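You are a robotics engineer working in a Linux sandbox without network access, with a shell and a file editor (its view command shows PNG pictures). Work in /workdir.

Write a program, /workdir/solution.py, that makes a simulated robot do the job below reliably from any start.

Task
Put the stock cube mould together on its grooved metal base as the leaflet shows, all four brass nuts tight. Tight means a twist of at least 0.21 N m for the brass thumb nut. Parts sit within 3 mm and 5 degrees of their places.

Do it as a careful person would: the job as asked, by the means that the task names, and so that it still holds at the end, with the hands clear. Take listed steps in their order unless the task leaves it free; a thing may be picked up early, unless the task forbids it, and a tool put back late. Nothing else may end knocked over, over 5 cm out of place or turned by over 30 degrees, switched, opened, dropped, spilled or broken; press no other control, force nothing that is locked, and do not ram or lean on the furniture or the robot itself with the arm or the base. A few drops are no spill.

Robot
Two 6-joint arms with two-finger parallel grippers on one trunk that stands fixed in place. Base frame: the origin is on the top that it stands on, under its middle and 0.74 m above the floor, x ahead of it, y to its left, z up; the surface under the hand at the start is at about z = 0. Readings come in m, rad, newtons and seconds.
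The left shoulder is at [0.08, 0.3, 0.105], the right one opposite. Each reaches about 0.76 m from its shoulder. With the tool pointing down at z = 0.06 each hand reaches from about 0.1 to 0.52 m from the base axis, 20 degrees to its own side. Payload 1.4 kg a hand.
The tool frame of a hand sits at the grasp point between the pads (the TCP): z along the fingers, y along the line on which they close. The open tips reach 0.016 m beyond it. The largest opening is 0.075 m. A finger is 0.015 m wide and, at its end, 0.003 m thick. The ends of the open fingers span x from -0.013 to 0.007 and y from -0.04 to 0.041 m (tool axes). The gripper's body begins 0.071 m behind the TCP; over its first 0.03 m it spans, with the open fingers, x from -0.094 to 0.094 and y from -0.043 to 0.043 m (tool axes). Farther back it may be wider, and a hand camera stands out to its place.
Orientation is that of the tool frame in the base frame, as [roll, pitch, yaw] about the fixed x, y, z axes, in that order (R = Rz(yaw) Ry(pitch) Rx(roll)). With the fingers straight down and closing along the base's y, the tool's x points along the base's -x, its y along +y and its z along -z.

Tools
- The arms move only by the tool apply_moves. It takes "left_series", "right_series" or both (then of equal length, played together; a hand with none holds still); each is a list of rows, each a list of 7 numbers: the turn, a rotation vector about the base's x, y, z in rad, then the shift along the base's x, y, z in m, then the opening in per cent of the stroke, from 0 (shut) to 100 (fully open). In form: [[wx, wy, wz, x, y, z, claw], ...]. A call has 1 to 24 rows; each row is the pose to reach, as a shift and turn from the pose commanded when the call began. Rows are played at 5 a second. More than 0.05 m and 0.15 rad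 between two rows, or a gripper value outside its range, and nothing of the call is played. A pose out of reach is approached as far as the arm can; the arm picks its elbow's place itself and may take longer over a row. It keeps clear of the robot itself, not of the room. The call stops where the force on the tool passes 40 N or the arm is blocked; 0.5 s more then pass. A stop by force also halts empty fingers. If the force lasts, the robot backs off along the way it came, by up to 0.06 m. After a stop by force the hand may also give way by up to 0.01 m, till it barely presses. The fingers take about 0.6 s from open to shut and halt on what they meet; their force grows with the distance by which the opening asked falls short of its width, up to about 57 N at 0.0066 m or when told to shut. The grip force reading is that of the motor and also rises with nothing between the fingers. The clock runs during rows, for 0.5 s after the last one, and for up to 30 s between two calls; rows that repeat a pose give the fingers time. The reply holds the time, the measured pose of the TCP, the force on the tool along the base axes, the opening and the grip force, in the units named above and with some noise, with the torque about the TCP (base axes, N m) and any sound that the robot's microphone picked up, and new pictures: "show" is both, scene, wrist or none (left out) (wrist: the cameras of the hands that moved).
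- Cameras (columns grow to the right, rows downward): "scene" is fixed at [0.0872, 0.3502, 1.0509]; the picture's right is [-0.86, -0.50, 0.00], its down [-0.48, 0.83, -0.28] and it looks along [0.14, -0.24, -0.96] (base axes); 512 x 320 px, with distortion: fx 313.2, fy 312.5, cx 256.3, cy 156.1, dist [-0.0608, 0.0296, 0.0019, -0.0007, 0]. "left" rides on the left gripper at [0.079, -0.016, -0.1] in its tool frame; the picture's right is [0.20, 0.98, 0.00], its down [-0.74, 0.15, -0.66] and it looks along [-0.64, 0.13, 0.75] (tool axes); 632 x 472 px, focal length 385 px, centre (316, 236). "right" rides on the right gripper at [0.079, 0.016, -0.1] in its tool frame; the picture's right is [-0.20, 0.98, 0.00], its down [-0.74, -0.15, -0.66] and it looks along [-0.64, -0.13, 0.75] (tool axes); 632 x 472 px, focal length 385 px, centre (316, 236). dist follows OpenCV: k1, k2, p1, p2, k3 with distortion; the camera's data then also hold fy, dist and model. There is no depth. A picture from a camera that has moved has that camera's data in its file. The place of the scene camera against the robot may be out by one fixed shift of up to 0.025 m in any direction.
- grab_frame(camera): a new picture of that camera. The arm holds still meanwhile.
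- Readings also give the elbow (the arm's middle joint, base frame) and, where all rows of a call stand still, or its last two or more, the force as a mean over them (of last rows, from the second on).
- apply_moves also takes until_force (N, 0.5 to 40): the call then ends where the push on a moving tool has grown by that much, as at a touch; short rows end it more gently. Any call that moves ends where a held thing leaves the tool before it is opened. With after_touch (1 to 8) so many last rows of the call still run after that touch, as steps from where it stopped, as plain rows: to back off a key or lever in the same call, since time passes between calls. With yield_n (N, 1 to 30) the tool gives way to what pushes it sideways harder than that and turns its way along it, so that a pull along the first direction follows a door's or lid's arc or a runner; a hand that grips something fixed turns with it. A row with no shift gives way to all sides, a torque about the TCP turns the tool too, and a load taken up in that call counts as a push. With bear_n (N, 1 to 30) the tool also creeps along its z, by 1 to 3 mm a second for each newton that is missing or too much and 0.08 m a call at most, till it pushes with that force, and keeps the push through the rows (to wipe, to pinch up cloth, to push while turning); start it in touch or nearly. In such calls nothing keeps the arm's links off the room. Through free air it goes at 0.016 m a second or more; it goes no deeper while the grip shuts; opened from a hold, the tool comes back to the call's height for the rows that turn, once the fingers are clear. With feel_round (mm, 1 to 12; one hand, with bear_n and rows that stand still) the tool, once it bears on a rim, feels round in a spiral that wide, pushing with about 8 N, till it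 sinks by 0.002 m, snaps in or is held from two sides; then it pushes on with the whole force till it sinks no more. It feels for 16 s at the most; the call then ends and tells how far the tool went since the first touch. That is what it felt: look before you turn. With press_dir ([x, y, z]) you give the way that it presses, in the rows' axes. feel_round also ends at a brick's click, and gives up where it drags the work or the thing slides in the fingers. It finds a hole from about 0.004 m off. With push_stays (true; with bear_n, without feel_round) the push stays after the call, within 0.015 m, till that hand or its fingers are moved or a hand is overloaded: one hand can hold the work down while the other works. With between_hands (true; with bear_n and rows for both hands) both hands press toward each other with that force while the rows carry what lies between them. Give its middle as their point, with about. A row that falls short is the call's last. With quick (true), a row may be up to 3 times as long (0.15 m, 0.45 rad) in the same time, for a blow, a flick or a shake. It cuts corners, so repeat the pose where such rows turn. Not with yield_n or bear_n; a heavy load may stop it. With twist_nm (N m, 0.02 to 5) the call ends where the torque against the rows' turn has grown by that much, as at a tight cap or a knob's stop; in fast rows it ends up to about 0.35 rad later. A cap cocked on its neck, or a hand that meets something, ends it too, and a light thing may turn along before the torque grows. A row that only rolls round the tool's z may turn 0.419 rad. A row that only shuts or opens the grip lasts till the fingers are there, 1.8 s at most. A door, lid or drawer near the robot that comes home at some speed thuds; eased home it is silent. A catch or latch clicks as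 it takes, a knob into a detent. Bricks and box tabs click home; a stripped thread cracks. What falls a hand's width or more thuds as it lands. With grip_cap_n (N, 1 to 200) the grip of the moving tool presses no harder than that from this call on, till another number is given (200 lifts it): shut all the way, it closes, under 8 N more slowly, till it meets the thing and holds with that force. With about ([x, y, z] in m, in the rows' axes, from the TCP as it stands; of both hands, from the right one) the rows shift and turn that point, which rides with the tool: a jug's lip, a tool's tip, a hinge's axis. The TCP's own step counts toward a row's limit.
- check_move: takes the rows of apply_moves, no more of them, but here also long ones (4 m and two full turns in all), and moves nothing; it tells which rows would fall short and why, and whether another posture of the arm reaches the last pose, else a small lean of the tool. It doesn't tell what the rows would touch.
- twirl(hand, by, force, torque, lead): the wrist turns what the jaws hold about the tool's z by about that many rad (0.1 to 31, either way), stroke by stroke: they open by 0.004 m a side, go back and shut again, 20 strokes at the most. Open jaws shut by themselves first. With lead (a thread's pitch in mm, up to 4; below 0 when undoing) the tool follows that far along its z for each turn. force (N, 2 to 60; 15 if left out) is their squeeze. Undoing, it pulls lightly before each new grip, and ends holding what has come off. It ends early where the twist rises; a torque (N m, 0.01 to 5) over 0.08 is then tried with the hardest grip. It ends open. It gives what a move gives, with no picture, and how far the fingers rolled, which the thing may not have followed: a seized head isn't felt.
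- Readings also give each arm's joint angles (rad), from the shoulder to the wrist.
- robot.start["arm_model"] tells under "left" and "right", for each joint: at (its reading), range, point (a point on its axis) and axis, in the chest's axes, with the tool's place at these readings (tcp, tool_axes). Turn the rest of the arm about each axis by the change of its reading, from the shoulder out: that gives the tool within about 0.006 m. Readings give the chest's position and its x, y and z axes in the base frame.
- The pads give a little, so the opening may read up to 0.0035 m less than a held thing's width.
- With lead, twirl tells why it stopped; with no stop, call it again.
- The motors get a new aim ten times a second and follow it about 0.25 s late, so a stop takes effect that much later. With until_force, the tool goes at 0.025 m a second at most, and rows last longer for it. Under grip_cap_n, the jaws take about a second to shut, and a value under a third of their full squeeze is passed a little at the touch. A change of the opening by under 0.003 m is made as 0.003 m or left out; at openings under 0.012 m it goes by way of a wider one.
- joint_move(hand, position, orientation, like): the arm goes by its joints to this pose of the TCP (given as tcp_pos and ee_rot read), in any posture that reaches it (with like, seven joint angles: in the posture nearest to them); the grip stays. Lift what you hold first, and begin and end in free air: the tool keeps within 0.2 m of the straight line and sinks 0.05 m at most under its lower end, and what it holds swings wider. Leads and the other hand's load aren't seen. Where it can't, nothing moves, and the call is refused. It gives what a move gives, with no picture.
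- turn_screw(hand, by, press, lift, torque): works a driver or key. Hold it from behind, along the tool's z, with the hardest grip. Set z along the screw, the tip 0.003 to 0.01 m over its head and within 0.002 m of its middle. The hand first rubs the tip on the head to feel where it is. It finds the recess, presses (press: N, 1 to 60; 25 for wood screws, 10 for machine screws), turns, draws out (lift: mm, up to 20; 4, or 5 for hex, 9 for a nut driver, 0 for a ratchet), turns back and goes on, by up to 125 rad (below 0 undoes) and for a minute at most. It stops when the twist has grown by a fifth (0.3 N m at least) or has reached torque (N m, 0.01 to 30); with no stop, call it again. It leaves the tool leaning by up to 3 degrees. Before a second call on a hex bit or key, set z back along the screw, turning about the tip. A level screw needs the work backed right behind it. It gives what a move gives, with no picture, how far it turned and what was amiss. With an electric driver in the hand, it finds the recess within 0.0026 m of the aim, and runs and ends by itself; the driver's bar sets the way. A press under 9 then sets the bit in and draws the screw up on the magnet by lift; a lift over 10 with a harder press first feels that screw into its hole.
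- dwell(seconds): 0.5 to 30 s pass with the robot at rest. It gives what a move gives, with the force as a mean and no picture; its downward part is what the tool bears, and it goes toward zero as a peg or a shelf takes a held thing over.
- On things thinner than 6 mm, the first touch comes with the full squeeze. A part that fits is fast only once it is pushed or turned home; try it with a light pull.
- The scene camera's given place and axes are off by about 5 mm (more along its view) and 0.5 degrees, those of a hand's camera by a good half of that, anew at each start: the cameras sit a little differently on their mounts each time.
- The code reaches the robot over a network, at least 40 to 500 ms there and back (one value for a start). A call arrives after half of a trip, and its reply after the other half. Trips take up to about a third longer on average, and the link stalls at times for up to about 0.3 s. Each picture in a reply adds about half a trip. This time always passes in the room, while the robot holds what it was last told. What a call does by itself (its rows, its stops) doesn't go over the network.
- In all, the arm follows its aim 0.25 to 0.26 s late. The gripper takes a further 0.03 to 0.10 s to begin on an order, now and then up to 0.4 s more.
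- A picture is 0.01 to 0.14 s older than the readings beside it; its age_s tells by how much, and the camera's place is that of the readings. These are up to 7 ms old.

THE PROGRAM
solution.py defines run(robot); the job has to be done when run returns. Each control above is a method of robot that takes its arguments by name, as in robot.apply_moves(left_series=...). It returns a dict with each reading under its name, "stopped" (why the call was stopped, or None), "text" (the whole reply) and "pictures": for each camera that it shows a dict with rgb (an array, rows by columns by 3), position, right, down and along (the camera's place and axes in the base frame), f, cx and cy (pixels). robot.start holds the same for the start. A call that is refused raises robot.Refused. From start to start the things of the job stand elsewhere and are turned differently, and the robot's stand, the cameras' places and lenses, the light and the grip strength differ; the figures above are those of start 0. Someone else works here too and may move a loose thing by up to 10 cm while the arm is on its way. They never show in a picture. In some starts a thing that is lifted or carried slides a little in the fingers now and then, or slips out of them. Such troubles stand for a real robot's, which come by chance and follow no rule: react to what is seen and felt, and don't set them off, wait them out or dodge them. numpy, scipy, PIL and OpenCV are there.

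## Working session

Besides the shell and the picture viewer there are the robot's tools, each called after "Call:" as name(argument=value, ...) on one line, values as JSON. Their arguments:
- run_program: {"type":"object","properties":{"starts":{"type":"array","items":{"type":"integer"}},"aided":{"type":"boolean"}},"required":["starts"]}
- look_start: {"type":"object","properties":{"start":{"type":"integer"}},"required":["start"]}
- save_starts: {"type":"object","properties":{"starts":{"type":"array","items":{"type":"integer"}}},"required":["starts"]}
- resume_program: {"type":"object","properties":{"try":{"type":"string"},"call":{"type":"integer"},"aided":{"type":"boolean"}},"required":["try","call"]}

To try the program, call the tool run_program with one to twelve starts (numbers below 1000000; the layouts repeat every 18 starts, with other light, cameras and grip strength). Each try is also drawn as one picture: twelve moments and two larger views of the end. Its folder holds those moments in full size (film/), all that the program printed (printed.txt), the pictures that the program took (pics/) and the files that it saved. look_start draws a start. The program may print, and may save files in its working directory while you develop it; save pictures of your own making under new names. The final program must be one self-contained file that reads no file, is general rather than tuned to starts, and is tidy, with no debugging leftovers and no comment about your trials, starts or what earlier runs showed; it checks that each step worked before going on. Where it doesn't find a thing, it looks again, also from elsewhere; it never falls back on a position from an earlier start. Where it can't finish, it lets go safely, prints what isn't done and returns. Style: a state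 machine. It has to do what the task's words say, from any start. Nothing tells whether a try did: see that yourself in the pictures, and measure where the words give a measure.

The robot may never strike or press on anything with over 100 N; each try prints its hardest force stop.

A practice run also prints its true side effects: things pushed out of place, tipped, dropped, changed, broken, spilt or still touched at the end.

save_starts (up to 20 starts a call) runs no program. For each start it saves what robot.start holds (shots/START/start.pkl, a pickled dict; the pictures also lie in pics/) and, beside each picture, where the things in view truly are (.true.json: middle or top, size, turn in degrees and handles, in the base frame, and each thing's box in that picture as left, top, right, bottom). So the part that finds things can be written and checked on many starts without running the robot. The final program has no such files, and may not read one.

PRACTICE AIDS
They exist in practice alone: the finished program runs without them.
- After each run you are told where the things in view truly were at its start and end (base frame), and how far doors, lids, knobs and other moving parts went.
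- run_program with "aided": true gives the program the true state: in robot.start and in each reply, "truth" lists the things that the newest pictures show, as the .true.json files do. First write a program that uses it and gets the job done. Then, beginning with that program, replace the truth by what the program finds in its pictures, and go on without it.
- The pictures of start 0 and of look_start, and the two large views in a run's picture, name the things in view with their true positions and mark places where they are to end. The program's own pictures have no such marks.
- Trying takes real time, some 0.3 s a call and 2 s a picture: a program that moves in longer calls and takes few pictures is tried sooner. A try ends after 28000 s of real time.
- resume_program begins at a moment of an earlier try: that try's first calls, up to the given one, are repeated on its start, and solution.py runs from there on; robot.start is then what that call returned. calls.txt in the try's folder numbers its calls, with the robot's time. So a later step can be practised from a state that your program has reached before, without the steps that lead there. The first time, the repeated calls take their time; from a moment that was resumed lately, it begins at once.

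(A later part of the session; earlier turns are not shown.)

```bash
cd /workdir; head -48 runs/015_start0/dbg.txt | cut -c1-170; echo ...; grep "PLAN\|INSPECT\|SETBACK\|trace" runs/015_start0/dbg.txt | cut -c1-210; tail -3 runs/015_start0/dbg.txt
```

```text
[30] STATE pick 35s
[31]   travel left [-0.1  1.8 -1.   4.5  2.2  3.8]
[32]    obs l OK l630:0.78 l121:0.77 0.4s F [0.2 0.6 1.3] op 18.0
[33]   go [-0.8  0.  -0.3  3.4  5.8 -0.8] F [-0.3  0.1  0.2]
[34]    obs l OK l577:0.81 l131:0.83 0.4s F [ 0.3 -0.9  1. ] op 18.0
[35]   go [ 0.7  0.5  1.4  1.6 -5.  -1. ] F [0.4 0.5 2.1]
[36]    obs l OK l495:0.82 l129:0.87 0.3s F [-0.2  0.6  1.1] op 18.0
[37]   open 0 -> 0.0043 57.0 F [-0.4  1.1  0. ] T [-30.  30. -20.]
[38]   go [-0.5 -0.   1.2  2.1 -6.3 -1.8] F [ 0.4 -0.1 -2.4]
[39]    obs l OK l75:0.91 0.4s F [ 0.4 -0.1 -1.8] op 4.3
[39] STATE place 48s
[41]   travel left [-0.3 -0.1 -1.   5.3 -5.2 -4.3]
[42]    obs l OK b313:0.70 l74:0.67 0.4s F [ 2.3 -2.   1.9] op 4.3
[42]       rel [-1.1 -2.1 45.  -9.7  1.5  8. ] TRUTH [0.414, 0.111, 0.075] inbase [-0.8 43.1 75. ] yaw 86.0 tilt 0 [0.057, 0.093]
[43]   go [ 0.3  0.6  4.1 -8.2 -6.5  2.8] F [ 2.  -2.4  0.6]
[44]    obs l OK b255:0.78 l75:0.72 0.3s F [ 2.5 -2.8  0.5] op 4.3
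[44]       rel [  3.   -1.4  11.9  -4.5 -34.2  -2.7] TRUTH [0.415, 0.108, 0.041] inbase [ 2.1 44.4 41. ] yaw 85.0 tilt 2 [0.02, 0.063]
[45]   settle 1 [-0.1 -0.   0.8 -4.4  5.2  0.7]
[46]    obs l OK b270:0.73 l74:0.74 0.1s F [ 3.3 -2.1  0.3] op 4.3
[46]       rel [  2.4  -0.   15.    4.5 -38.2  -0.4] TRUTH [0.416, 0.108, 0.045] inbase [ 2.1 45.4 45. ] yaw 85.0 tilt 2 [0.023, 0.066]
[47]   trace [ 0.8 -0.7 -1.3  4.1 -2.5 -1.9] F [-0.7 -0.1 -0.7] T [-20.  20. -10.] TRUTH [0.415, 0.111, 0.031] inbase [-0.8 44.1 31. ] yaw 85.0 tilt 1 [0.012, 0.05]
[49]   open 0.018 -> 0.0182 0.1 F [ 0.5  0.1 -0.1] T [-20.  20.   0.]
[50]   go [-0.7  0.8 -1.4  2.9  3.8  1.3] F [ 0.9 -0.6 -1.1]
[50] STATE inspect 73s
[51]    obs l OK b394:0.77 l109:0.80 0.4s F [ 0.5  0.5 -1.4] op 18.2
[51] INSPECT long slat#10 True [-0.1 -0.1  0.2  0.5 -1.   1.1] TRUTH [0.416, 0.11, 0.03] inbase [ 0.1 45.2 30. ] yaw 85.0 tilt 0 [0.012, 0.048]
[51] STATE choose 74s
[51] PLAN (0.26, 'left', 'long slat#11', 'tilt', 0.0, array([ 0.,  0., 36.]), 'seat', array([  0., -15.,  12.])) 0.2s
[51] STATE pick 74s
[53]   travel left [ -0.4  -1.8  -4.2 -17.6  -6.3   0.5]
[54]    obs l OK l447:0.81 l104:0.76 0.4s F [0.5 0.3 0.2] op 18.2
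[55]   go [-0.3  1.6 -0.7  3.9  5.1  1. ] F [ 0.  -0.9  2.1]
[56]    obs l OK l464:0.83 l141:0.83 0.3s F [-0.3 -0.1  0.7] op 18.2
[57]   go [-1.  -1.3  0.4  0.3 -1.5 -0.2] F [ 1.6 -0.8  1.6]
[58]    obs l OK l418:0.85 l137:0.87 0.3s F [0.8 0.5 1.4] op 18.2
[59]   open 0 -> 0.0043 56.7 F [-0.3 -0.5  1.4] T [-30. -10.   0.]
[60]   go [ 1.3  0.4  1.3  4.6 -8.9 -1.5] F [-0.6  0.  -1.2]
[61]    obs l OK l78:0.86 0.3s F [-0.8  0.  -2.1] op 4.3
[61] STATE place 89s
[63]   travel left [-0.9  0.5 -0.6  8.6 -9.2  3.7]
[64]    obs l OK b445:0.77 l78:0.76 0.4s F [ 2.4 -0.6  0.1] op 4.3
[64]       rel [  0.5  -0.2  46.5 -11.5  -8.4  -3.7] TRUTH [0.386, 0.112, 0.076] inbase [ 0.7 15.1 76. ] yaw 85.0 tilt 1 [0.057, 0.095]
[65]   go [ 0.  -0.5  2.8 -7.3 -5.2 -0.7] F [ 1.8 -1.9  0.1]
[66]    obs l OK b383:0.78 l78:0.84 0.4s F [ 1.8 -2.3  0.4] op 4.3
[66]       rel [  1.7  -0.6  13.1  -4.7 -36.3   0.1] TRUTH [0.386, 0.112, 0.043] inbase [ 0.7 15.1 43. ] yaw 85.0 tilt 2 [0.021, 0.064]
[67]   settle 1 [-0.7 -0.3  0.7 -1.2  6.2 -0. ]
[68]    obs l OK b384:0.76 l78:0.84 0.1s F [ 2.3 -2.6  0.2] op 4.3
[68]       rel [  2.8   0.6  15.8   6.2 -44.7  -0.5] TRUTH [0.386, 0.111, 0.045] inbase [ 1.7 15.2 45. ] yaw 85.0 tilt 3 [0.023, 0.067]
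...
[47]   trace [ 0.8 -0.7 -1.3  4.1 -2.5 -1.9] F [-0.7 -0.1 -0.7] T [-20.  20. -10.] TRUTH [0.415, 0.111, 0.031] inbase [-0.8 44.1 31. ] yaw 85.0 tilt 1 [0.012, 0.05]
[51] INSPECT long slat#10 True [-0.1 -0.1  0.2  0.5 -1.   1.1] TRUTH [0.416, 0.11, 0.03] inbase [ 0.1 45.2 30. ] yaw 85.0 tilt 0 [0.012, 0.048]
[51] PLAN (0.26, 'left', 'long slat#11', 'tilt', 0.0, array([ 0.,  0., 36.]), 'seat', array([  0., -15.,  12.])) 0.2s
[69]   trace [ 0.2 -0.  -0.5  3.1  1.3 -4. ] F [-1.   0.8  0.3] T [ 50.  30. -40.] TRUTH [0.386, 0.113, 0.03] inbase [-0.3 15.  30. ] yaw 85.0 tilt 0 [0.012, 0.049]
[73] INSPECT long slat#11 True [-0.1 -0.1  0.2 -2.5 -1.1  0. ] TRUTH [0.386, 0.113, 0.03] inbase [-0.3 15.  30. ] yaw 85.0 tilt 0 [0.012, 0.048]
[73] PLAN (0.25, 'left', 'long slat#12', 'tilt', 0.0, array([ 0.,  0., 36.]), 'seat', array([ 0., 15., 12.])) 0.1s
[91]   trace [ 0.1  0.5 -0.   2.1 -3.3  1.7] F [-0.3  1.4  3.5] T [-190.   70.   20.] TRUTH [0.356, 0.116, 0.03] inbase [ -0.7 -15.1  30. ] yaw 85.0 tilt 0 [0.012, 0.048]
[95] INSPECT long slat#12 True [-0.   0.1  0.2 -3.9 -0.3 -1.2] TRUTH [0.356, 0.115, 0.03] inbase [  0.3 -15.   30. ] yaw 85.0 tilt 0 [0.012, 0.048]
[95] PLAN (0.27, 'left', 'long slat#13', 'tilt', 0.0, array([ 0.,  0., 36.]), 'seat', array([ 0., 45., 12.])) 0.1s
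[112]   trace [ 0.3  0.  -0.1 -0.8 -0.1 -0.1] F [-1.5  1.3  3.4] T [-60.  50. -40.] TRUTH [0.326, 0.118, 0.03] inbase [ -0.1 -45.2  30. ] yaw 85.0 tilt 0 [0.012, 0.048]
[116] INSPECT long slat#13 True [-0.3  0.2  0.1 -2.7 -0.6 -1.3] TRUTH [0.326, 0.118, 0.03] inbase [ -0.1 -45.2  30. ] yaw 85.0 tilt 0 [0.012, 0.048]
[116] PLAN (0.72, 'left', 'cross slat#14', 'tilt', 0.1, array([-3.6,  0. , 34.9]), 'seat', array([-75.,   0.,  20.])) 0.3s
[136]   trace [-1.8  0.7  0.3  6.3  4.2  0.2] F [-0.4  0.4 -0.8] T [30. 10.  0.] TRUTH [0.365, 0.039, 0.034] inbase [75.2  0.6 34. ] yaw -5.0 tilt 0 [0.02, 0.048]
[140] INSPECT cross slat#14 True [ 0.2  0.1 -0.1 -0.9  4.1 -0. ] TRUTH [0.365, 0.039, 0.034] inbase [75.2  0.6 34. ] yaw -5.0 tilt 0 [0.02, 0.048]
[140] PLAN (0.71, 'left', 'cross slat#15', 'tilt', 0.1, array([-3.6,  0. , 34.9]), 'seat', array([-45.,   0.,  20.])) 0.2s
[161]   trace [-0.5  0.2  0.5 -6.  -0.6  2.7] F [-1.5  2.3 -1.9] T [10. 10. 50.] TRUTH [0.368, 0.07, 0.035] inbase [44.1  0.8 35. ] yaw -5.0 tilt 1 [0.02, 0.049]
[165] INSPECT cross slat#15 True [ 0.2  0.2  0.3  6.2  1.9 -0.5] TRUTH [0.367, 0.07, 0.034] inbase [44.2 -0.1 34. ] yaw -5.0 tilt 0 [0.02, 0.048]
[165] PLAN (0.72, 'left', 'cross slat#16', 'tilt', 0.1, array([-3.6,  0. , 34.9]), 'seat', array([-15.,   0.,  20.])) 0.2s
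[184]   trace [-0.9  0.8  0.7  1.7  6.6  0.9] F [1.3 0.3 0.1] T [  0. -50. -40.] TRUTH [0.37, 0.099, 0.034] inbase [15.   0.3 34. ] yaw -5.0 tilt 0 [0.02, 0.048]
[188] INSPECT cross slat#16 True [ 0.3  0.2  0.3  3.1  2.  -0.5] TRUTH [0.37, 0.099, 0.034] inbase [15.   0.3 34. ] yaw -5.0 tilt 0 [0.02, 0.048]
[188] PLAN (0.72, 'left', 'cross slat#17', 'tilt', 0.1, array([-3.6,  0. , 34.9]), 'seat', array([15.,  0., 20.])) 0.1s
[203]   trace [  1.9  -2.1 -13.1   1.3  11.4   4. ] F [0.6 0.9 7.3] T [ 40. 300.  50.] TRUTH [0.37, 0.132, 0.048] inbase [-17.8  -2.6  48. ] yaw -5.0 tilt 1 [0.033, 0.064]
[207] INSPECT cross slat#17 True [ 0.2 -0.2  0.3  1.1  0.1  3.7] TRUTH [0.372, 0.129, 0.034] inbase [-15.   -0.3  34. ] yaw -5.0 tilt 0 [0.02, 0.048]
[207] PLAN (0.73, 'left', 'cross slat#18', 'tilt', 0.1, array([-3.6,  0. , 34.9]), 'seat', array([45.,  0., 20.])) 0.1s
[231]   trace [  1.6  -1.3 -12.4   2.9  10.    4.6] F [ 2.8 -0.1  8.4] T [100. 320.  10.] TRUTH [0.373, 0.162, 0.048] inbase [-48.   -2.2  48. ] yaw -5.0 tilt 0 [0.033, 0.062]
[235] INSPECT cross slat#18 True [ 0.5 -0.1  0.4  2.7  2.5  2.3] TRUTH [0.375, 0.159, 0.034] inbase [-45.2   0.1  34. ] yaw -5.0 tilt 0 [0.02, 0.048]
[235] PLAN (0.74, 'left', 'cross slat#19', 'tilt', 0.1, array([-3.6,  0. , 34.9]), 'seat', array([75.,  0., 20.])) 0.1s
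[256]   trace [ 0.2 -0.7 -0.3 -2.2 -3.2 -4.9] F [ 2.3 -0.7  2.9] T [-40. 120.  10.] TRUTH [0.376, 0.19, 0.034] inbase [-76.1  -1.6  34. ] yaw -5.0 tilt 0 [0.02, 0.049]
[260] INSPECT cross slat#19 True [0.3 0.7 0.1 7.1 3.4 1.4] TRUTH [0.376, 0.19, 0.034] inbase [-76.1  -1.6  34. ] yaw -5.0 tilt 0 [0.02, 0.048]
[260] PLAN (0.63, 'right', 'lid#1', 'tilt', 0.5, array([-7.7,  0. , 30. ]), 'seat', array([ 0.,  0., 42.])) 0.1s
[290]   trace [ 0.4 -1.  -1.6 -6.2  7.   5.6] F [2.8 2.7 0.5] T [-90. 130.  40.] TRUTH [0.369, 0.113, 0.06] inbase [ 1.2 -1.9 60. ] yaw -96.0 tilt 1 [0.041, 0.079]
[295] INSPECT lid#1 True [ 0.3  0.5 -0.7  6.7 -3.1 -5.6] TRUTH [0.369, 0.113, 0.059] inbase [ 1.2 -1.9 59. ] yaw -95.0 tilt 0 [0.041, 0.076]
[295] PLAN (0.94, 'left', 'bar#4', 'tilt', 0.3, array([-4.7,  0. , 19.3]), 'seat', array([60.,  0., 53.])) 0.3s
[322]   trace [ 2.  -0.5 -2.2  4.   0.1  0.4] F [ 1.3 -1.2  3.8] T [ 70. 220.   0.] TRUTH [0.375, 0.175, 0.06] inbase [-61.1  -1.3  60. ] yaw -5.0 tilt 1 [0.054, 0.067]
[326] INSPECT bar#4 True [-0.2  0.3  1.4  5.5  7.5 -0.1] TRUTH [0.375, 0.174, 0.06] inbase [-60.1  -1.2  60. ] yaw -5.0 tilt 0 [0.054, 0.066]
[326] PLAN (1.08, 'right', 'bar#5', 'tilt', 0.4, array([-6.2,  0. , 18.7]), 'seat', array([-60.,   0.,  53.])) 0.1s
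[351]   trace [  1.8  -2.   -0.7 -11.3  -4.3  -9.1] F [2.  3.  1.8] T [-60. 100.  50.] TRUTH [0.367, 0.055, 0.06] inbase [59.1  1.2 60. ] yaw -5.0 tilt 1 [0.054, 0.067]
[355] INSPECT bar#5 True [ 0.2  0.2  0.7 -1.9 -2.9  6.3] TRUTH [0.367, 0.055, 0.06] inbase [59.1  1.2 60. ] yaw -5.0 tilt 0 [0.054, 0.066]
[355] PLAN (0.18, 'left', 'nut#6', 'tilt', 0.0, array([ 0.,  0., 21.]), 'seat', array([60., 80., 73.])) 0.8s
[378]   trace [-0.  -0.2 -0.4  5.7  2.9 -3.7] F [-0.6 -1.5  0.9] T [390.  30.  40.] 
[382] INSPECT nut#6 True [-0.1 -0.4  0.1  3.8 -3.5 -0. ] 
[382] PLAN (0.21, 'left', 'nut#7', 'tilt', 0.0, array([ 0.,  0., 21.]), 'seat', array([-60.,  80.,  73.])) 0.6s
[402]   trace [ 0.4  0.7  0.8  0.6 -4.1  1. ] F [-3.3  2.8  0.5] T [ 30. -60.  80.] 
[406] INSPECT nut#7 True [-0.2 -0.4  0.1  4.5 -2.9  0. ] 
[406] PLAN (0.38, 'left', 'nut#8', 'tilt', 0.3, array([-4.7,  0. , 20.3]), 'seat', array([ 60., -80.,  73.])) 0.3s
[426]   trace [ 2.2 -0.3 -0.7  0.1 -4.2 -3.7] F [ 1.7 -0.9  1.9] T [-80.  60. -50.] TRUTH [0.455, 0.167, 0.081] inbase [-60.1  79.1  81. ] yaw -39.0 tilt 0 [0.073, 0.089]
[430] INSPECT nut#8 True [-0.3 -0.2 -0.1  5.7 -3.9  0. ] TRUTH [0.455, 0.167, 0.081] inbase [-60.1  79.1  81. ] yaw -39.0 tilt 0 [0.073, 0.089]
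[436] PLAN (1.29, 'left', 'nut#9', 'tilt', 0.3, array([-4.7,  0. , 20.3]), 'seat', array([-60., -80.,  73.])) 0.1s
[457]   trace [ 0.3 -0.8  0.2  2.7 -0.2 -1.3] F [ 1.7 -0.6 -1.3] T [-60.  10.  40.] TRUTH [0.445, 0.048, 0.081] inbase [59.3 79.5 81. ] yaw -86.0 tilt 0 [0.073, 0.089]
[461] INSPECT nut#9 True [-0.6 -0.  -0.   3.3 -5.3  0. ] TRUTH [0.445, 0.048, 0.081] inbase [59.3 79.5 81. ] yaw -86.0 tilt 0 [0.073, 0.089]
[461] INSPECT nut#9 True [-0.6 -0.  -0.   3.3 -5.3  0. ] TRUTH [0.445, 0.048, 0.081] inbase [59.3 79.5 81. ] yaw -86.0 tilt 0 [0.073, 0.089]
[461] STATE choose 944s
[461] STATE screw 944s
```

```bash
cd /workdir && wc -l src/*.py dev/*.py && cat src/00_head.py src/10_shapes.py
```

```text
   110 src/00_head.py
   239 src/10_shapes.py
   103 src/20_picture.py
   313 src/30_belief.py
   315 src/40_arm.py
   117 src/50_table.py
   126 src/60_plan.py
   344 src/70_bench.py
   123 src/80_job.py
     3 dev/build.py
  1790 dev/core.py
    93 dev/dbg.py
    39 dev/dv.py
    94 dev/exp.py
    35 dev/f1.py
    39 dev/geo.py
    40 dev/kin.py
    11 dev/lay.py
    15 dev/mont.py
    12 dev/montage.py
    23 dev/reach.py
    31 dev/rec.py
    10 dev/t1.py
    15 dev/t2.py
    26 dev/t3.py
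    31 dev/t4.py
    31 dev/t5.py
    47 dev/t6.py
    17 dev/t7.py
    20 dev/t8.py
    23 dev/t9.py
    13 dev/truths.py
    15 dev/u1.py
    32 dev/u2.py
    13 dev/u3.py
    20 dev/u4.py
    17 dev/u5.py
    14 dev/u6.py
   108 dev/vis.py
  4467 total
"""Puts the stock cube mould together: long slats, cross slats, lid, clamp bars, thumb nuts.

The arms are soft and their readings are off, so every part is steered by the hand cameras. Edge
models of the parts are fitted to the pictures, and one Kalman filter keeps the poses of all parts
together with the errors of the arms and the cameras. The job itself is the state machine in Job.
"""
import collections
import itertools

import cv2
import numpy as np
from scipy.spatial.transform import Rotation

SIDES = ("left", "right")
EX, EY, EZ = np.eye(3)


class Setback(Exception):
    """A step did not work out."""


# ----------------------------------------------------------------------------------------------
# Poses (4 x 4 matrices) and twists (shift first, then turn)
# ----------------------------------------------------------------------------------------------

def skew(v):
    return np.array([[0, -v[2], v[1]], [v[2], 0, -v[0]], [-v[1], v[0], 0]])


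def turn(w):
    angle = np.sqrt(w[0] ** 2 + w[1] ** 2 + w[2] ** 2)
    if angle < 1e-12:
        return np.eye(3)
    k = skew(w) / angle
    return np.eye(3) + np.sin(angle) * k + (1 - np.cos(angle)) * k @ k


def turn_of(R):
    v = 0.5 * np.array([R[2, 1] - R[1, 2], R[0, 2] - R[2, 0], R[1, 0] - R[0, 1]])
    sine, cosine = np.linalg.norm(v), (np.trace(R) - 1) / 2
    if cosine < -0.9:
        return Rotation.from_matrix(R).as_rotvec()
    return v if sine < 1e-9 else v * np.arctan2(sine, cosine) / sine


def pose(R, p):
    T = np.eye(4)
    T[:3, :3], T[:3, 3] = R, p
    return T


def inverse(T):
    return pose(T[:3, :3].T, -T[:3, :3].T @ T[:3, 3])


def flat(x=0.0, y=0.0, z=0.0, yaw=0.0):
    return pose(turn(EZ * yaw), (x, y, z))


def step(twist):
    return pose(turn(twist[3:]), twist[:3])


def twist_of(T):
    return np.r_[T[:3, 3], turn_of(T[:3, :3])]


def adjoint(T):
    A = np.zeros((6, 6))
    A[:3, :3] = A[3:, 3:] = T[:3, :3]
    A[:3, 3:] = skew(T[:3, 3]) @ T[:3, :3]
    return A


def apply(T, points):
    return np.asarray(points) @ T[:3, :3].T + T[:3, 3]


def shifted(T, shift):
    return pose(T[:3, :3], T[:3, 3] + shift)


def raised(T, height):
    return shifted(T, EZ * height)


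def yaw_of(T):
    return np.arctan2(-T[0, 1], T[1, 1])


def wrap(angle, period=2 * np.pi):
    return (angle + period / 2) % period - period / 2


def tool_down(point, yaw=0.0, tilt=0.0):
    """Fingers down with the camera looking along yaw; tilt leans the wrist back toward the camera."""
    return pose(turn(EZ * yaw) @ turn(-EY * tilt) @ np.diag([-1.0, 1.0, -1.0]), point)


def tilt_of(T):
    return np.arccos(np.clip(T[2, 2], -1, 1))


def apart(A, B):
    return np.linalg.norm(A[:2, 3] - B[:2, 3])


def orthonormal(R):
    u, _, vt = np.linalg.svd(R)
    return u @ vt


# ----------------------------------------------------------------------------------------------
# Models of the parts: x along the part, z up, origin in the middle of the underside
# ----------------------------------------------------------------------------------------------

TABLE, GREY, GREEN, WOOD, ORANGE, BRASS, DARK = range(7)
PITCH = 0.030
SLAT = 0.0025
BASE_TOP = 0.020
GROOVE_FLOOR = 0.012
GRID_TOP = 0.048
LID_SKIRT, LID_TOP = 0.006, 0.011
BAR_FLOOR = GRID_TOP - LID_SKIRT + LID_TOP
BAR_TOP = BAR_FLOOR + 0.012
STUD_X, STUD_Y, STUD_TOP = 0.060, 0.080, 0.078
RACK_FLOOR, RACK_TOP = 0.007, 0.0155
NUT_RADIUS, NUT_COLLAR, NUT_HEIGHT = 0.0134, 0.006, 0.016
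FINGER_TIP = 0.016


class Shape:
    """Points on a part's edges and the boxes that fill it.

    A row of edges holds the point, the edge's direction, the normals of the two faces that meet
    there and a weight. Posts are upright cylinders, whose outline depends on the eye.
    """

    def __init__(self, size=None, colour=GREY, spacing=0.004):
        self.size, self.colour, self.spacing = size, colour, spacing
        self.edges = np.zeros((0, 13))
        self.solids = np.zeros((0, 2, 3))
        self.posts = []

    def edge(self, a, b, face, other=None, weight=1.0):
        a, b = np.array(a, float), np.array(b, float)
        length = np.linalg.norm(b - a)
        count = max(1, round(length / self.spacing))
        along = (np.arange(count)[:, None] + 0.5) / count
        rest = np.r_[(b - a) / length, face, face if other is None else other, weight]
        self.edges = np.vstack([self.edges, np.hstack([a + along * (b - a), np.tile(rest, (count, 1))])])

    def solid(self, low, high):
        self.solids = np.concatenate([self.solids, [[low, high]]])

    def box(self, low, high, foot=0.3, weight=1.0):
        self.solid(low, high)
        ends, axes = np.array([low, high], float), np.eye(3)
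        for k, u, v in itertools.product(range(3), (0, 1), (0, 1)):
            i, j = (k + 1) % 3, (k + 2) % 3
            a = ends[0].copy()
            a[i], a[j] = ends[u, i], ends[v, j]
            b = a.copy()
            b[k] = ends[1, k]
            share = foot if k != 2 and a[2] == ends[0, 2] else 1.0
            if share:
                self.edge(a, b, axes[i] * (2 * u - 1), axes[j] * (2 * v - 1), weight * share)

    def slot(self, half_length, y, half_width, z, weight=1.0):
        for sign in (-1, 1):
            side = y + sign * half_width
            self.edge((-half_length, side, z), (half_length, side, z), EZ, weight=weight)
            end = sign * half_length
            self.edge((end, y - half_width, z), (end, y + half_width, z), EZ, weight=2 * weight)

    def ring(self, x, y, z, radius, count, rim=True, face=EZ, weight=1.0):
        angle = np.arange(count) * 2 * np.pi / count
        out = np.c_[np.cos(angle), np.sin(angle), 0 * angle]
        faces = np.tile(face, (count, 1))
        rows = np.c_[(x, y, z) + radius * out, np.cross(EZ, out), faces, out if rim else faces, np.full(count, weight)]
        self.edges = np.vstack([self.edges, rows])

    def post(self, x, y, radius, low, high):
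        self.posts.append((x, y, radius, low, high))
        for a, b in ((0.92, 0.38), (0.7, 0.7), (0.38, 0.92))[(0 if radius > 0.01 else 1):(3 if radius > 0.01 else 2)]:
            self.solid((x - a * radius, y - b * radius, low), (x + a * radius, y + b * radius, high))

    def facing(self, eye):
        """The edge rows that are turned toward an eye (given in the part's frame)."""
        sight = eye - self.edges[:, :3]
        sight /= np.linalg.norm(sight, axis=1)[:, None]
        cosine = np.maximum((sight * self.edges[:, 6:9]).sum(1), (sight * self.edges[:, 9:12]).sum(1))
        rows = [self.edges[cosine > 0.03]]
        for x, y, radius, low, high in self.posts:
            dx, dy = eye[0] - x, eye[1] - y
            if np.hypot(dx, dy) > 1.2 * radius:
                z = np.arange(low + 0.002, high - 0.001, self.spacing)
                for sign in (-1, 1):
                    angle = np.arctan2(dy, dx) + sign * np.arccos(radius / np.hypot(dx, dy))
                    row = np.tile(np.r_[x + radius * np.cos(angle), y + radius * np.sin(angle), 0, EZ, EZ, EZ, 1], (len(z), 1))
                    row[:, 2] = z
                    rows.append(row)
        return np.vstack(rows)

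    def hides(self, points, eye):
        """Which points (in the part's frame) it hides from the eye."""
        if not len(self.solids) or not len(points):
            return np.zeros(len(points), bool)
        ray = eye - points
        ray = np.where(np.abs(ray) < 1e-9, 1e-9, ray)[:, None]
        one = (self.solids[None, :, 0] + 0.0003 - points[:, None]) / ray
        two = (self.solids[None, :, 1] - 0.0003 - points[:, None]) / ray
        enter, leave = np.minimum(one, two).max(2), np.maximum(one, two).min(2)
        return ((leave > np.maximum(enter, 0.004)) & (enter < 1)).any(1)

    def outline(self):
        """Points on the edges of the box round the part."""
        length, width, height = self.size
        return np.array([(x, y, z) for x in np.linspace(-length / 2, length / 2, int(length / 0.025) + 2)
                         for y in np.linspace(-width / 2, width / 2, int(width / 0.025) + 2) for z in (0, height)])

    def gap(self, points):
        """How far points (in the part's frame) are from its boxes."""
        out = np.maximum(self.solids[None, :, 0] - points[:, None], points[:, None] - self.solids[None, :, 1])
        return (np.linalg.norm(np.maximum(out, 0), axis=2) + np.minimum(out.max(2), 0)).min(1)


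def base_shape():
    shape = Shape((0.22, 0.19, BASE_TOP))
    shape.box((-0.11, -0.095, 0), (0.11, 0.095, BASE_TOP), foot=0.15)
    for k in range(4):
        shape.slot(0.0905, (k - 1.5) * PITCH, 0.003, BASE_TOP, 0.7)
    for x, y in itertools.product((-STUD_X, STUD_X), (-STUD_Y, STUD_Y)):
        shape.post(x, y, 0.004, BASE_TOP + 0.006, STUD_TOP)
        shape.ring(x, y, STUD_TOP, 0.004, 10)
    return shape


def slat_shape(half_length, height, notches, upward, colour):
    """A slat with notches that open upward or downward."""
    shape = Shape((2 * half_length, 2 * SLAT, height), colour, 0.003)
    mouth, back = (height, 0.0) if upward else (0.0, height)
    out = EZ if upward else -EZ
    root, chamfer = mouth - 0.0145 * out[2], 0.0013
    centres = (np.arange(notches) - (notches - 1) / 2) * PITCH
    marks = np.r_[-half_length, np.c_[centres - 0.003, centres + 0.003].ravel(), half_length]
    shape.solid((-half_length, -SLAT, min(root, back)), (half_length, SLAT, max(root, back)))
    for a, b in zip(marks[::2], marks[1::2]):
        inner = root - 0.001 * out[2]
        shape.solid((a, -SLAT, min(inner, mouth)), (b, SLAT, max(inner, mouth)))
        cut = [chamfer * (abs(x) < half_length) for x in (a, b)]
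        for side in (-1, 1):
            shape.edge((a + cut[0], side * SLAT, mouth), (b - cut[1], side * SLAT, mouth), out, side * EY)
        for x, sign, c in ((a, -1, cut[0]), (b, 1, cut[1])):
            shape.edge((x - sign * c, -SLAT, mouth), (x - sign * c, SLAT, mouth), out, out if c else sign * EX)
            for side in (-1, 1):
                y = side * SLAT
                shape.edge((x, y, root if c else back), (x, y, mouth - c * out[2]), sign * EX, side * EY)
    for side in (-1, 1):
        y = side * SLAT
        shape.edge((-half_length, y, back), (half_length, y, back), -out, side * EY)
        shape.edge((side * half_length, -SLAT, back), (side * half_length, SLAT, back), -out, side * EX, 2.0)
        for x in centres:
            shape.edge((x - 0.003, y, root), (x + 0.003, y, root), out, side * EY)
    return shape


def rack_shape(half_length, half_width, slots, pitch, slot_length):
    shape = Shape((2 * half_length, 2 * half_width, RACK_TOP), WOOD)
    shape.box((-half_length, -half_width, 0), (half_length, half_width, RACK_TOP), foot=0.15)
    shape.slots = (np.arange(slots) - (slots - 1) / 2) * pitch
    for y in shape.slots:
        shape.slot(slot_length / 2 + 0.001, y, 0.0033, RACK_TOP, 0.3)
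    return shape


def lid_shape():
    shape = Shape((0.191, 0.131, LID_TOP), GREEN)
    shape.box((-0.0957, -0.0655, 0), (0.0957, 0.0655, LID_TOP))
    shape.box((-0.0228, -0.0067, LID_TOP), (0.0228, 0.0067, 0.0338), weight=0.7)
    return shape


def bar_shape():
    shape = Shape((0.19, 0.024, 0.012), WOOD, 0.003)
    shape.box((-0.095, -0.012, 0), (0.095, 0.012, 0.0118))
    for x in (-STUD_Y, STUD_Y):
        shape.ring(x, 0, 0.012, 0.0055, 14, rim=False, weight=0.7)
    return shape


def nut_shape():
    shape = Shape((2 * NUT_RADIUS, 2 * NUT_RADIUS, NUT_HEIGHT), BRASS, 0.002)
    shape.post(0, 0, NUT_RADIUS, NUT_COLLAR, NUT_HEIGHT)
    shape.solid((-0.007, -0.007, 0), (0.007, 0.007, NUT_COLLAR + 0.001))
    shape.ring(0, 0, NUT_HEIGHT, NUT_RADIUS, 48)
    shape.ring(0, 0, NUT_COLLAR, NUT_RADIUS, 48, face=-EZ, weight=0.5)
    shape.ring(0, 0, NUT_HEIGHT, 0.0043, 18, rim=False)
    return shape


# A finger's corners in tool axes, with y counted outward from its pad.
FINGER = dict(tip=(0.0056, 0.0001, 0.016), tip_out=(0.0059, 0.0027, 0.0159), knee=(0.0059, 0.0077, -0.0113),
              root_out=(0.0062, 0.0216, -0.045), root=(0.0057, 0.0026, -0.045), heel=(-0.0074, -0.0001, 0.0145),
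              back=(-0.0459, 0.0019, -0.03))


def finger_point(corner, side, opening):
    return np.array([corner[0], side * (opening / 2 + corner[1]), corner[2]])


def fingers_shape(opening):
    shape = Shape(colour=DARK, spacing=0.002)
    for side in (-1, 1):
        at = {name: finger_point(corner, side, opening) for name, corner in FINGER.items()}
        for a, b, face, weight in (("tip", "tip_out", EX, 3), ("tip_out", "knee", EX, 1), ("knee", "root_out", EX, 0.3),
                                   ("tip", "root", side * EY, 0.5), ("tip", "heel", -side * EY, 1),
                                   ("heel", "back", -side * EY, 0.5)):
            shape.edge(at[a], at[b], face, weight=weight)
    return shape


def finger_hulls(opening):
    """Convex pieces that cover both fingers as the hand's camera sees them."""
    point = [FINGER[name] for name in ("tip", "tip_out", "heel", "knee")]
    knee = [FINGER["knee"], (0.006, 0.001, -0.0113), (-0.031, 0.001, -0.0113), (-0.031, 0.0077, -0.0113)]
    root = [(0.007, 0.002, -0.062), (0.007, 0.03, -0.058), (-0.075, 0.002, -0.062), (-0.075, 0.03, -0.062)]
    return [np.array([finger_point(corner, side, opening) for corner in piece])
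            for side in (-1, 1) for piece in (point + knee, knee + root)]


def gripper_points(opening, camera):
    """Points on the outside of the fingers, the gripper's body and the camera, in tool axes."""
    points = []
    for z in np.r_[0.016:-0.02:-0.006, -0.03:-0.072:-0.01]:
        back = np.interp(-z, (-0.0145, 0.03, 0.071), (-0.0074, -0.046, -0.09))
        thick = np.interp(-z, (-0.016, 0.0113, 0.045), (0.003, 0.0077, 0.0216))
        for x in np.linspace(back, 0.006, int((0.006 - back) / 0.012) + 2):
            points += [(x, side * min(opening / 2 + y, 0.046), z) for side in (-1, 1) for y in (0, thick)]
    points += itertools.product(np.linspace(-0.094, 0.04, 8), np.linspace(-0.043, 0.043, 5), (-0.071,))
    points += itertools.product((-0.094, 0.04), (-0.043, 0, 0.043), (-0.1, -0.16))
    points += itertools.product((0.055, 0.08, 0.105), camera[1] + np.array([-0.023, 0, 0.023]), (-0.083, -0.13))
    return np.array(points)


SHAPES = {"base": base_shape(), "long rack": rack_shape(0.1003, 0.0602, 4, 0.030, 0.18),
          "cross rack": rack_shape(0.0705, 0.096, 6, 0.032, 0.12), "long slat": slat_shape(0.09, 0.036, 6, True, GREY),
          "cross slat": slat_shape(0.06, 0.028, 4, False, ORANGE), "lid": lid_shape(), "bar": bar_shape(),
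          "nut": nut_shape()}
```

```bash
cd /workdir && cat src/70_bench.py
```

```text
# ----------------------------------------------------------------------------------------------
# The work at the bench: finding, carrying, fitting and screwing
# ----------------------------------------------------------------------------------------------

CARRY_HEIGHT = 0.108
PARKED = 1.35
SHAKEN = spread(0.003, 0.01)
SLIPPED = spread((0.004, 0.0005, 0.004), (0.01, 0.1, 0.02))
NUT_START = STUD_TOP - 0.005
TIGHT = 0.36


class Lost(Setback):
    """A part isn't where it was thought to be."""

    def __init__(self, part):
        super().__init__(f"the {part.kind} isn't where it was")
        self.part = part


def play_in_seat(kind):
    if kind.endswith("slat"):
        return spread((0.0005, 0.0005, 0.0001), (0.015, 0.001, 0.003))
    if kind == "nut":
        return spread((0.0003, 0.0003, 0.001), 0.005)
    return spread((0.001, 0.001, 0.0004), (0.005, 0.005, 0.008))


class Bench:
    def __init__(self, robot):
        self.robot, self.belief = robot, Belief()
        self.hands = [Hand(robot, self.belief, side) for side in SIDES]
        self.room = Room(self.belief, self.hands)
        self.planner = Planner(self.belief, self.hands, self.room)
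        self.things = {kind: [self.belief.part(kind) for _ in range(count)] for kind, (count, _) in LOOKS.items()}
        self.base = self.things["base"][0]
        for size in ("long", "cross"):
            rack = self.things[size + " rack"][0]
            for y in rack.shape.slots:
                self.lodge(self.belief.part(size + " slat"), rack, flat(0, y, RACK_FLOOR))
        self.hints, self.last_seen, self.working = [], {}, None

    @staticmethod
    def lodge(part, parent, local):
        part.seat = local
        part.put(parent, local, play_in_seat(part.kind))

    # Moving about

    def lifted(self, hand, T):
        return raised(T, max(0.0, CARRY_HEIGHT - apply(T, hand.loaded_points())[:, 2].min()))

    def travel(self, hand, goal):
        """Goes up, over and down to a pose, after the other hand has made way."""
        if self.working not in (None, hand):
            self.park(self.working)
        self.working = hand
        up = [hand.posture(T) for T in hand.line(self.lifted(hand, hand.pose()))]
        over = self.lifted(hand, goal)
        down = [hand.posture(shifted(goal, (over - goal)[:3, 3] * share)) for share in (1, 0.5, 0)]
        first, last, points = up[-1], down[0], hand.loaded_points()
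        drawn_in = hand.posture(hand.stance(0, 0.2))
        ways = []
        for stops in ([], [np.r_[last[0], first[1:]]], [np.r_[first[0], last[1:]]],
                      [np.r_[q[0], drawn_in[1:5], q[5]] for q in (first, last)]):
            stops = [first, *stops, last]
            way = [q for a, b in zip(stops, stops[1:]) for q in np.linspace(a, b, int(np.abs(b - a).max() / 0.15) + 2)[1:]]
            gap = min(self.room.clearance(apply(hand.pose_at(q), points), [hand.held]) for q in way)
            ways.append((gap - 0.002 * len(stops), way))
            if gap > 0.012:
                break
        hand.follow(up + max(ways, key=lambda way: way[0])[1] + down[1:])

    def park(self, hand):
        self.travel(hand, hand.stance(PARKED))
        self.working = None

    # Seeing

    def in_view(self, hand):
        """The known parts near a hand, with those that sit in something set back to their seats."""
        parts = [part for part in self.belief.known() if apart(part.root().pose(), hand.pose()) < 0.36]
        for part in parts:
            if part.seat is not None:
                self.lodge(part, part.parent, part.seat)
        return parts

    def sight(self, hand, *need, doubts=(), alone=()):
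        """Takes a picture in which the parts in need, with all that they are in or hold, have to be as believed."""
        picture, held = hand.look(), [hand.held] if hand.held else []
        if held and hand.opening < 0.002:
            raise Lost(hand.held)
        groups = [self.belief.family(part) for part in need] + [[part] for part in (*alone, *held)]
        parts = list(dict.fromkeys(self.in_view(hand) + sum(groups, [])))
        doubts = [{hand: SHAKEN, **{part: SLIPPED / 2 for part in held}}, *({part: 2 * SLIPPED} for part in held), *doubts]
        return self.belief.observe(picture, hand.camera, parts, groups, doubts)

    def watch(self, hand, part):
        """Looks at a part that someone may have moved."""
        root = part.root()
        if not self.sight(hand, part, alone=[part] if part is not root else [], doubts=[{root: lying(0.012, 0.15)}]):
            raise Lost(part)

    def aim(self, hand, goal, look, rounds=2, **bounds):
        """Looks and corrects until the tool is at goal(), which changes with each look."""
        for _ in range(rounds):
            look()
            if not hand.settle(goal(), **bounds):
                return

    def missing(self):
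        return [kind for kind, things in self.things.items() if any(part.local is None for part in things)]

    def forget(self, part):
        self.last_seen[part] = part.pose()
        part.parent = part.local = part.seat = None

    def taken(self, T):
        """Whether a known part lies at this place."""
        return any((np.abs(apply(inverse(part.pose()), T[:3, 3])[:2]) < np.array(part.shape.size[:2]) / 2 + 0.006).all()
                   for part in self.belief.known() if part.parent is None)

    def confirm(self, hand, picture, kind, place):
        """Takes a missing part to lie near a place if its edges show there."""
        part = next(part for part in self.things[kind] if part.local is None)
        if part in self.last_seen and abs(wrap(yaw_of(place) - yaw_of(self.last_seen[part]))) > np.pi / 2:
            place = place @ flat(yaw=np.pi)
        others, before = self.in_view(hand), self.belief.save()
        part.put(None, place, lying(0.014, 0.12))
        family = self.belief.family(part)
        matches = self.belief.observe(picture, hand.camera, others + family, [family])
        found, doubt = part.local, self.belief.doubt(part, hand.camera)
        part.local = None
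        if matches and matches[0].good(0.6, 40) and doubt[:2].max() < 0.004 and not self.taken(found):
            part.local = found
        else:
            self.belief.restore(before)

    def discover(self, hand):
        """Looks for the missing parts from where the hand is; gives the picture."""
        picture = hand.look()
        if known := self.in_view(hand):
            self.belief.observe(picture, hand.camera, known, [known], [{hand: SHAKEN}])
        for kind in self.missing():
            fresh = [(merit, kind, place) for merit, place, _ in sightings(picture, hand.camera.pose(), kind) if merit > 0.4]
            self.hints += fresh
            tried = []
            for merit, _, place in sorted((hint for hint in self.hints if hint[1] == kind), key=lambda hint: -hint[0]):
                outline = apply(inverse(hand.camera.pose()) @ place, SHAPES[kind].outline())
                shown = picture.lookup(picture.free, picture.pixels(outline)).mean() > 0.65
                backed = any(apart(place, hint[2]) < 0.05 and hint[0] > 0.55 for hint in fresh)
                repeated = any(apart(place, T) < 0.02 and abs(wrap(yaw_of(place) - yaw_of(T), np.pi)) < 0.2 for T in tried)
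                if kind in self.missing() and shown and backed and not repeated and not self.taken(place) and len(tried) < 4:
                    tried.append(place)
                    self.confirm(hand, picture, kind, place)
        return picture

    def glance(self, data):
        """Takes hints from a picture of the scene camera."""
        picture = Picture(data)
        for kind in self.missing():
            self.hints += [(merit, kind, place) for merit, place, _ in sightings(picture, picture.place, kind) if merit > 0.4]

    def sweep(self, radius=0.14, spin=0.0):
        """Swings each hand over the table, looking for parts and mapping what is in the way."""
        views = []
        for hand in self.hands:
            for heading in np.linspace(-1.25 if radius < 0.16 else -0.8, PARKED if radius < 0.16 else 0.7, 7):
                self.travel(hand, hand.stance(heading, radius, spin * hand.outward))
                views.append((self.discover(hand), hand, hand.q))
        self.park(self.working)
        self.room.chart([(picture, hand.pose_at(q) @ hand.camera.local) for picture, hand, q in views])

    def vantages(self, T, back=0.03, height=0.135, hands=None):
        """Hands and poses from which a place can be seen well, the easiest first."""
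        options = []
        for hand in hands or self.hands:
            for spin, tilt in itertools.product((0, -0.8, 0.8, -1.6, 1.6), (0, 0.2, 0.4)):
                yaw = hand.heading_to(T) + spin
                view = tool_down(flat(*T[:2, 3], height, yaw)[:3] @ (-back - 0.2 * tilt, 0, 0, 1), yaw, tilt)
                options.append((self.planner.strain(hand, view, 0, STROKE, None) + tilt + 0.3 * abs(spin), hand, view))
        return [option[1:] for option in sorted(options, key=lambda option: option[0]) if option[0] < BEARABLE]

    def visit_hints(self, kind, count):
        """Takes a closer look at the likeliest places of a missing kind of part."""
        for _ in range(count):
            hints = [hint for hint in self.hints if hint[1] == kind and not self.taken(hint[2])]
            if kind not in self.missing() or not hints:
                return
            place = max(hints, key=lambda hint: hint[0])[2]
            for hand, view in self.vantages(place, 0.03 + SHAPES[kind].size[0] / 5)[:1]:
                hand.claw = 100.0
                self.travel(hand, view)
                self.discover(hand)
            self.hints = [hint for hint in self.hints if hint[1] != kind or apart(hint[2], place) > 0.03]

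    # Taking and putting

    def pick(self, plan):
        hand, part, hold = plan.hand, plan.part, plan.hold
        above = part.shape.size[2] - hold.height + 0.009

        def goal(height=0.0):
            return raised(upright(part.pose()) @ flat(yaw=plan.spin) @ plan.grip, height)

        def look():
            self.watch(hand, part)

        hand.claw = 100 * hold.opening / STROKE
        planned = part.pose()
        self.travel(hand, goal(0.06))
        look()
        if apart(planned, part.pose()) > 0.03:
            raise Setback(f"the {part.kind} has been moved")
        hand.go(goal(above))
        self.aim(hand, lambda: goal(above), look, side=0.002, height=0.003, lean=0.03, yaw=0.03)
        hand.go(goal())
        self.aim(hand, goal, look, side=0.0015, height=0.002, lean=0.025, yaw=0.025)
        hand.open_to(0, 2)
        if abs(hand.opening - hold.width) > 0.003:
            hand.open_to(hold.opening, 2)
            raise Setback(f"the fingers didn't close on the {part.kind} as they should")
        part.seat, hand.held = None, part
        part.put(hand, inverse(hand.pose()) @ upright(part.pose()) @ flat(yaw=plan.spin),
                 spread((0.0008, 0.0015, 0.0008), (0.025, 0.015, 0.025)))
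        hand.go(raised(hand.pose(), 0.04), 0.012)
        if not self.sight(hand):
            raise Setback(f"the {part.kind} doesn't show in the fingers")

    def carried_to(self, hand, target):
        """The target, turned so that the hand reaches it best with its part as it now holds it."""
        part = hand.held
        cost, spin = self.planner.best_spin(hand, part, where(target), inverse(part.local), 0.005, hand.opening + 0.008)
        if not np.isfinite(cost):
            raise Setback(f"the {part.kind} can't be put there with this grip")
        return target._replace(local=target.local @ flat(yaw=spin))

    def place(self, hand, target):
        """Brings the held part into its target."""
        part = hand.held

        def goal(z, x=0.0, y=0.0, yaw=0.0, pitch=0.0):
            return where(target) @ flat(x, y, z, yaw) @ pose(turn(-EY * pitch), (0, 0, 0)) @ inverse(part.local)

        def look():
            if not self.sight(hand, *[target.parent] * bool(target.parent)):
                raise Setback(f"the {part.kind} and its place don't show as they should")

        hover = HOVER[part.kind] if target.seat else 0.016
        slotted = part.kind == "long slat" or part.kind == "cross slat" and not target.seat
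        start = (hover, 0.003, 0, 0, 0.004 / (part.shape.size[0] / 2)) if slotted else (hover,)
        self.travel(hand, goal(hover + 0.03))
        look()
        hand.go(goal(*start))
        if target.parent is None:
            hand.go(goal(-0.002), 0.005, touch=True)
            return
        self.aim(hand, lambda: goal(*start), look, 3, side=0.001)
        if slotted:
            self.slot_in(hand, goal, where(target), start[4])
        else:
            depth = hover - 0.012 if part.kind in ("cross slat", "bar") else 0.0
            hand.go(goal(depth), 0.004, touch=True)
            self.wriggle(hand, goal, depth)

    def slot_in(self, hand, goal, seat, pitch):
        """Feels a slat's near end into its slot, draws it up against the slot's end, and lets the rest down."""
        path = [(0.012, 0.003, 0, 0, pitch)] + [(0.008, 0.003, 0, yaw, pitch) for yaw in (0, 0.012, 0.025, 0, -0.012, -0.025, -0.012, 0)]
        pushes = [(0, 0, 0)] * 2 + [(0, 0, -1)] * 7
        path += [(0.006, 0, 0, 0, pitch), (0.005, 0, 0, 0, 0.8 * pitch), (0.004, 0, 0, 0, 0.4 * pitch)]
        pushes += [(-1.5, 0, -1), (-2.5, 0, -1), (-2.5, 0, -1)]
        for k, yaw in enumerate((0, 0.012, 0, -0.012, 0, 0.015, 0, -0.015, 0, 0)):
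            path.append((max(0.0, 0.003 - 0.001 * k), 0, 0, yaw, 0))
            pushes.append((-2.0 * (k < 5), 0, -2))
        hand.trace([goal(*row) for row in path], pushes=np.array(pushes) @ seat[:3, :3].T, touch=True)

    def wriggle(self, hand, goal, depth, sway=2.0):
        """Presses the held part down lightly while it sways round its place."""
        angles = np.arange(20) * np.pi / 4
        size = np.interp(angles, (0, 2 * np.pi, 4 * np.pi, angles[-1]), (0.4, 1, 1, 0))
        heights = np.interp(angles, (0, 2 * np.pi, 3 * np.pi), (depth, depth / 2, 0))
        poses = [goal(z, 0.0015 * s * np.cos(a), 0.0015 * s * np.sin(a), 0.012 * s * np.sin(1.5 * a)) for a, s, z in zip(angles, size, heights)]
        pushes = [goal(0)[:3, :3] @ hand.held.local[:3, :3] @ (sway * s * np.cos(a), sway * s * np.sin(a), -2.0) for a, s in zip(angles, size)]
        hand.trace(poses, pushes=pushes, touch=True)

    def release(self, hand, target, opening):
        part = hand.held
        hand.follow([hand.q], touch=True)
        hand.open_to(opening, 2)
        hand.held = None
        part.put(target.parent, target.local, spread((0.0015, 0.0015, 0.002), (0.03, 0.02, 0.015)) if target.parent else lying(0.004, 0.04))
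        hand.go(raised(hand.pose(), 0.035), 0.012)

    def inspect(self, hand, part, target):
        """Whether a part that was let go sits in its target."""
        if part.kind == "lid":
            for hand, view in self.vantages(part.pose(), 0.13, hands=[hand])[:1]:
                self.travel(hand, view)
        astray = spread((0.003, 0.003, 0.007), (0.08, 0.05, 0.03)) if target.parent else lying(0.01, 0.1)
        if not self.sight(hand, part, alone=[part], doubts=[{part: astray}]):
            raise Lost(part)
        if target.parent is None:
            return True
        off = apply(inverse(target.local) @ part.local, part.shape.outline()) - part.shape.outline()
        off = off[part.shape.outline()[:, 2] == 0]
        if np.abs(off[:, :2]).max() > 0.0035 or off[:, 2].max() > 0.0035:
            return False
        self.lodge(part, target.parent, target.local)
        return True

    # Screwing

    def screw(self, nut):
        """Turns a nut down, stroke by stroke, until it holds against a firm twist."""
        hand, grip, yaws = self.planner.strokes(nut)
        opening = HOLDS["nut"][0].opening

        def goal(yaw=yaws[0], height=0.0):
            return raised(flat(*nut.pose()[:3, 3], yaw) @ grip, height)

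        def look():
            if not self.sight(hand, nut, alone=[nut]):
                raise Setback("the nut doesn't show on its stud")
            nut.seat = flat(*nut.seat[:2, 3], np.clip(nut.local[2, 3], BAR_TOP, NUT_START))

        middle = yaws[len(yaws) // 2]
        hand.claw = 100 * opening / STROKE
        self.travel(hand, goal(middle, 0.025))
        look()
        hand.go(goal(middle))
        hand.trace([goal(yaw) for yaw in yaws[len(yaws) // 2::-2]] + [goal()], speed=2)
        for _ in range(int(75 / np.ptp(yaws))):
            self.aim(hand, goal, look, side=0.0025, height=0.002, lean=0.03, yaw=0.1)
            hand.open_to(0, 5, grip_cap_n=25)
            hand.trace([goal(yaw) for yaw in yaws[2::2]], speed=2, touch=True)
            twist = hand.torque[2]
            hand.follow([hand.q], touch=True)
            hand.open_to(opening, 2, grip_cap_n=200)
            if twist > TIGHT:
                return twist
            hand.trace([goal(yaw) for yaw in yaws[::2][-2::-1]], speed=2)
        raise Setback("the nut doesn't get tight")
```

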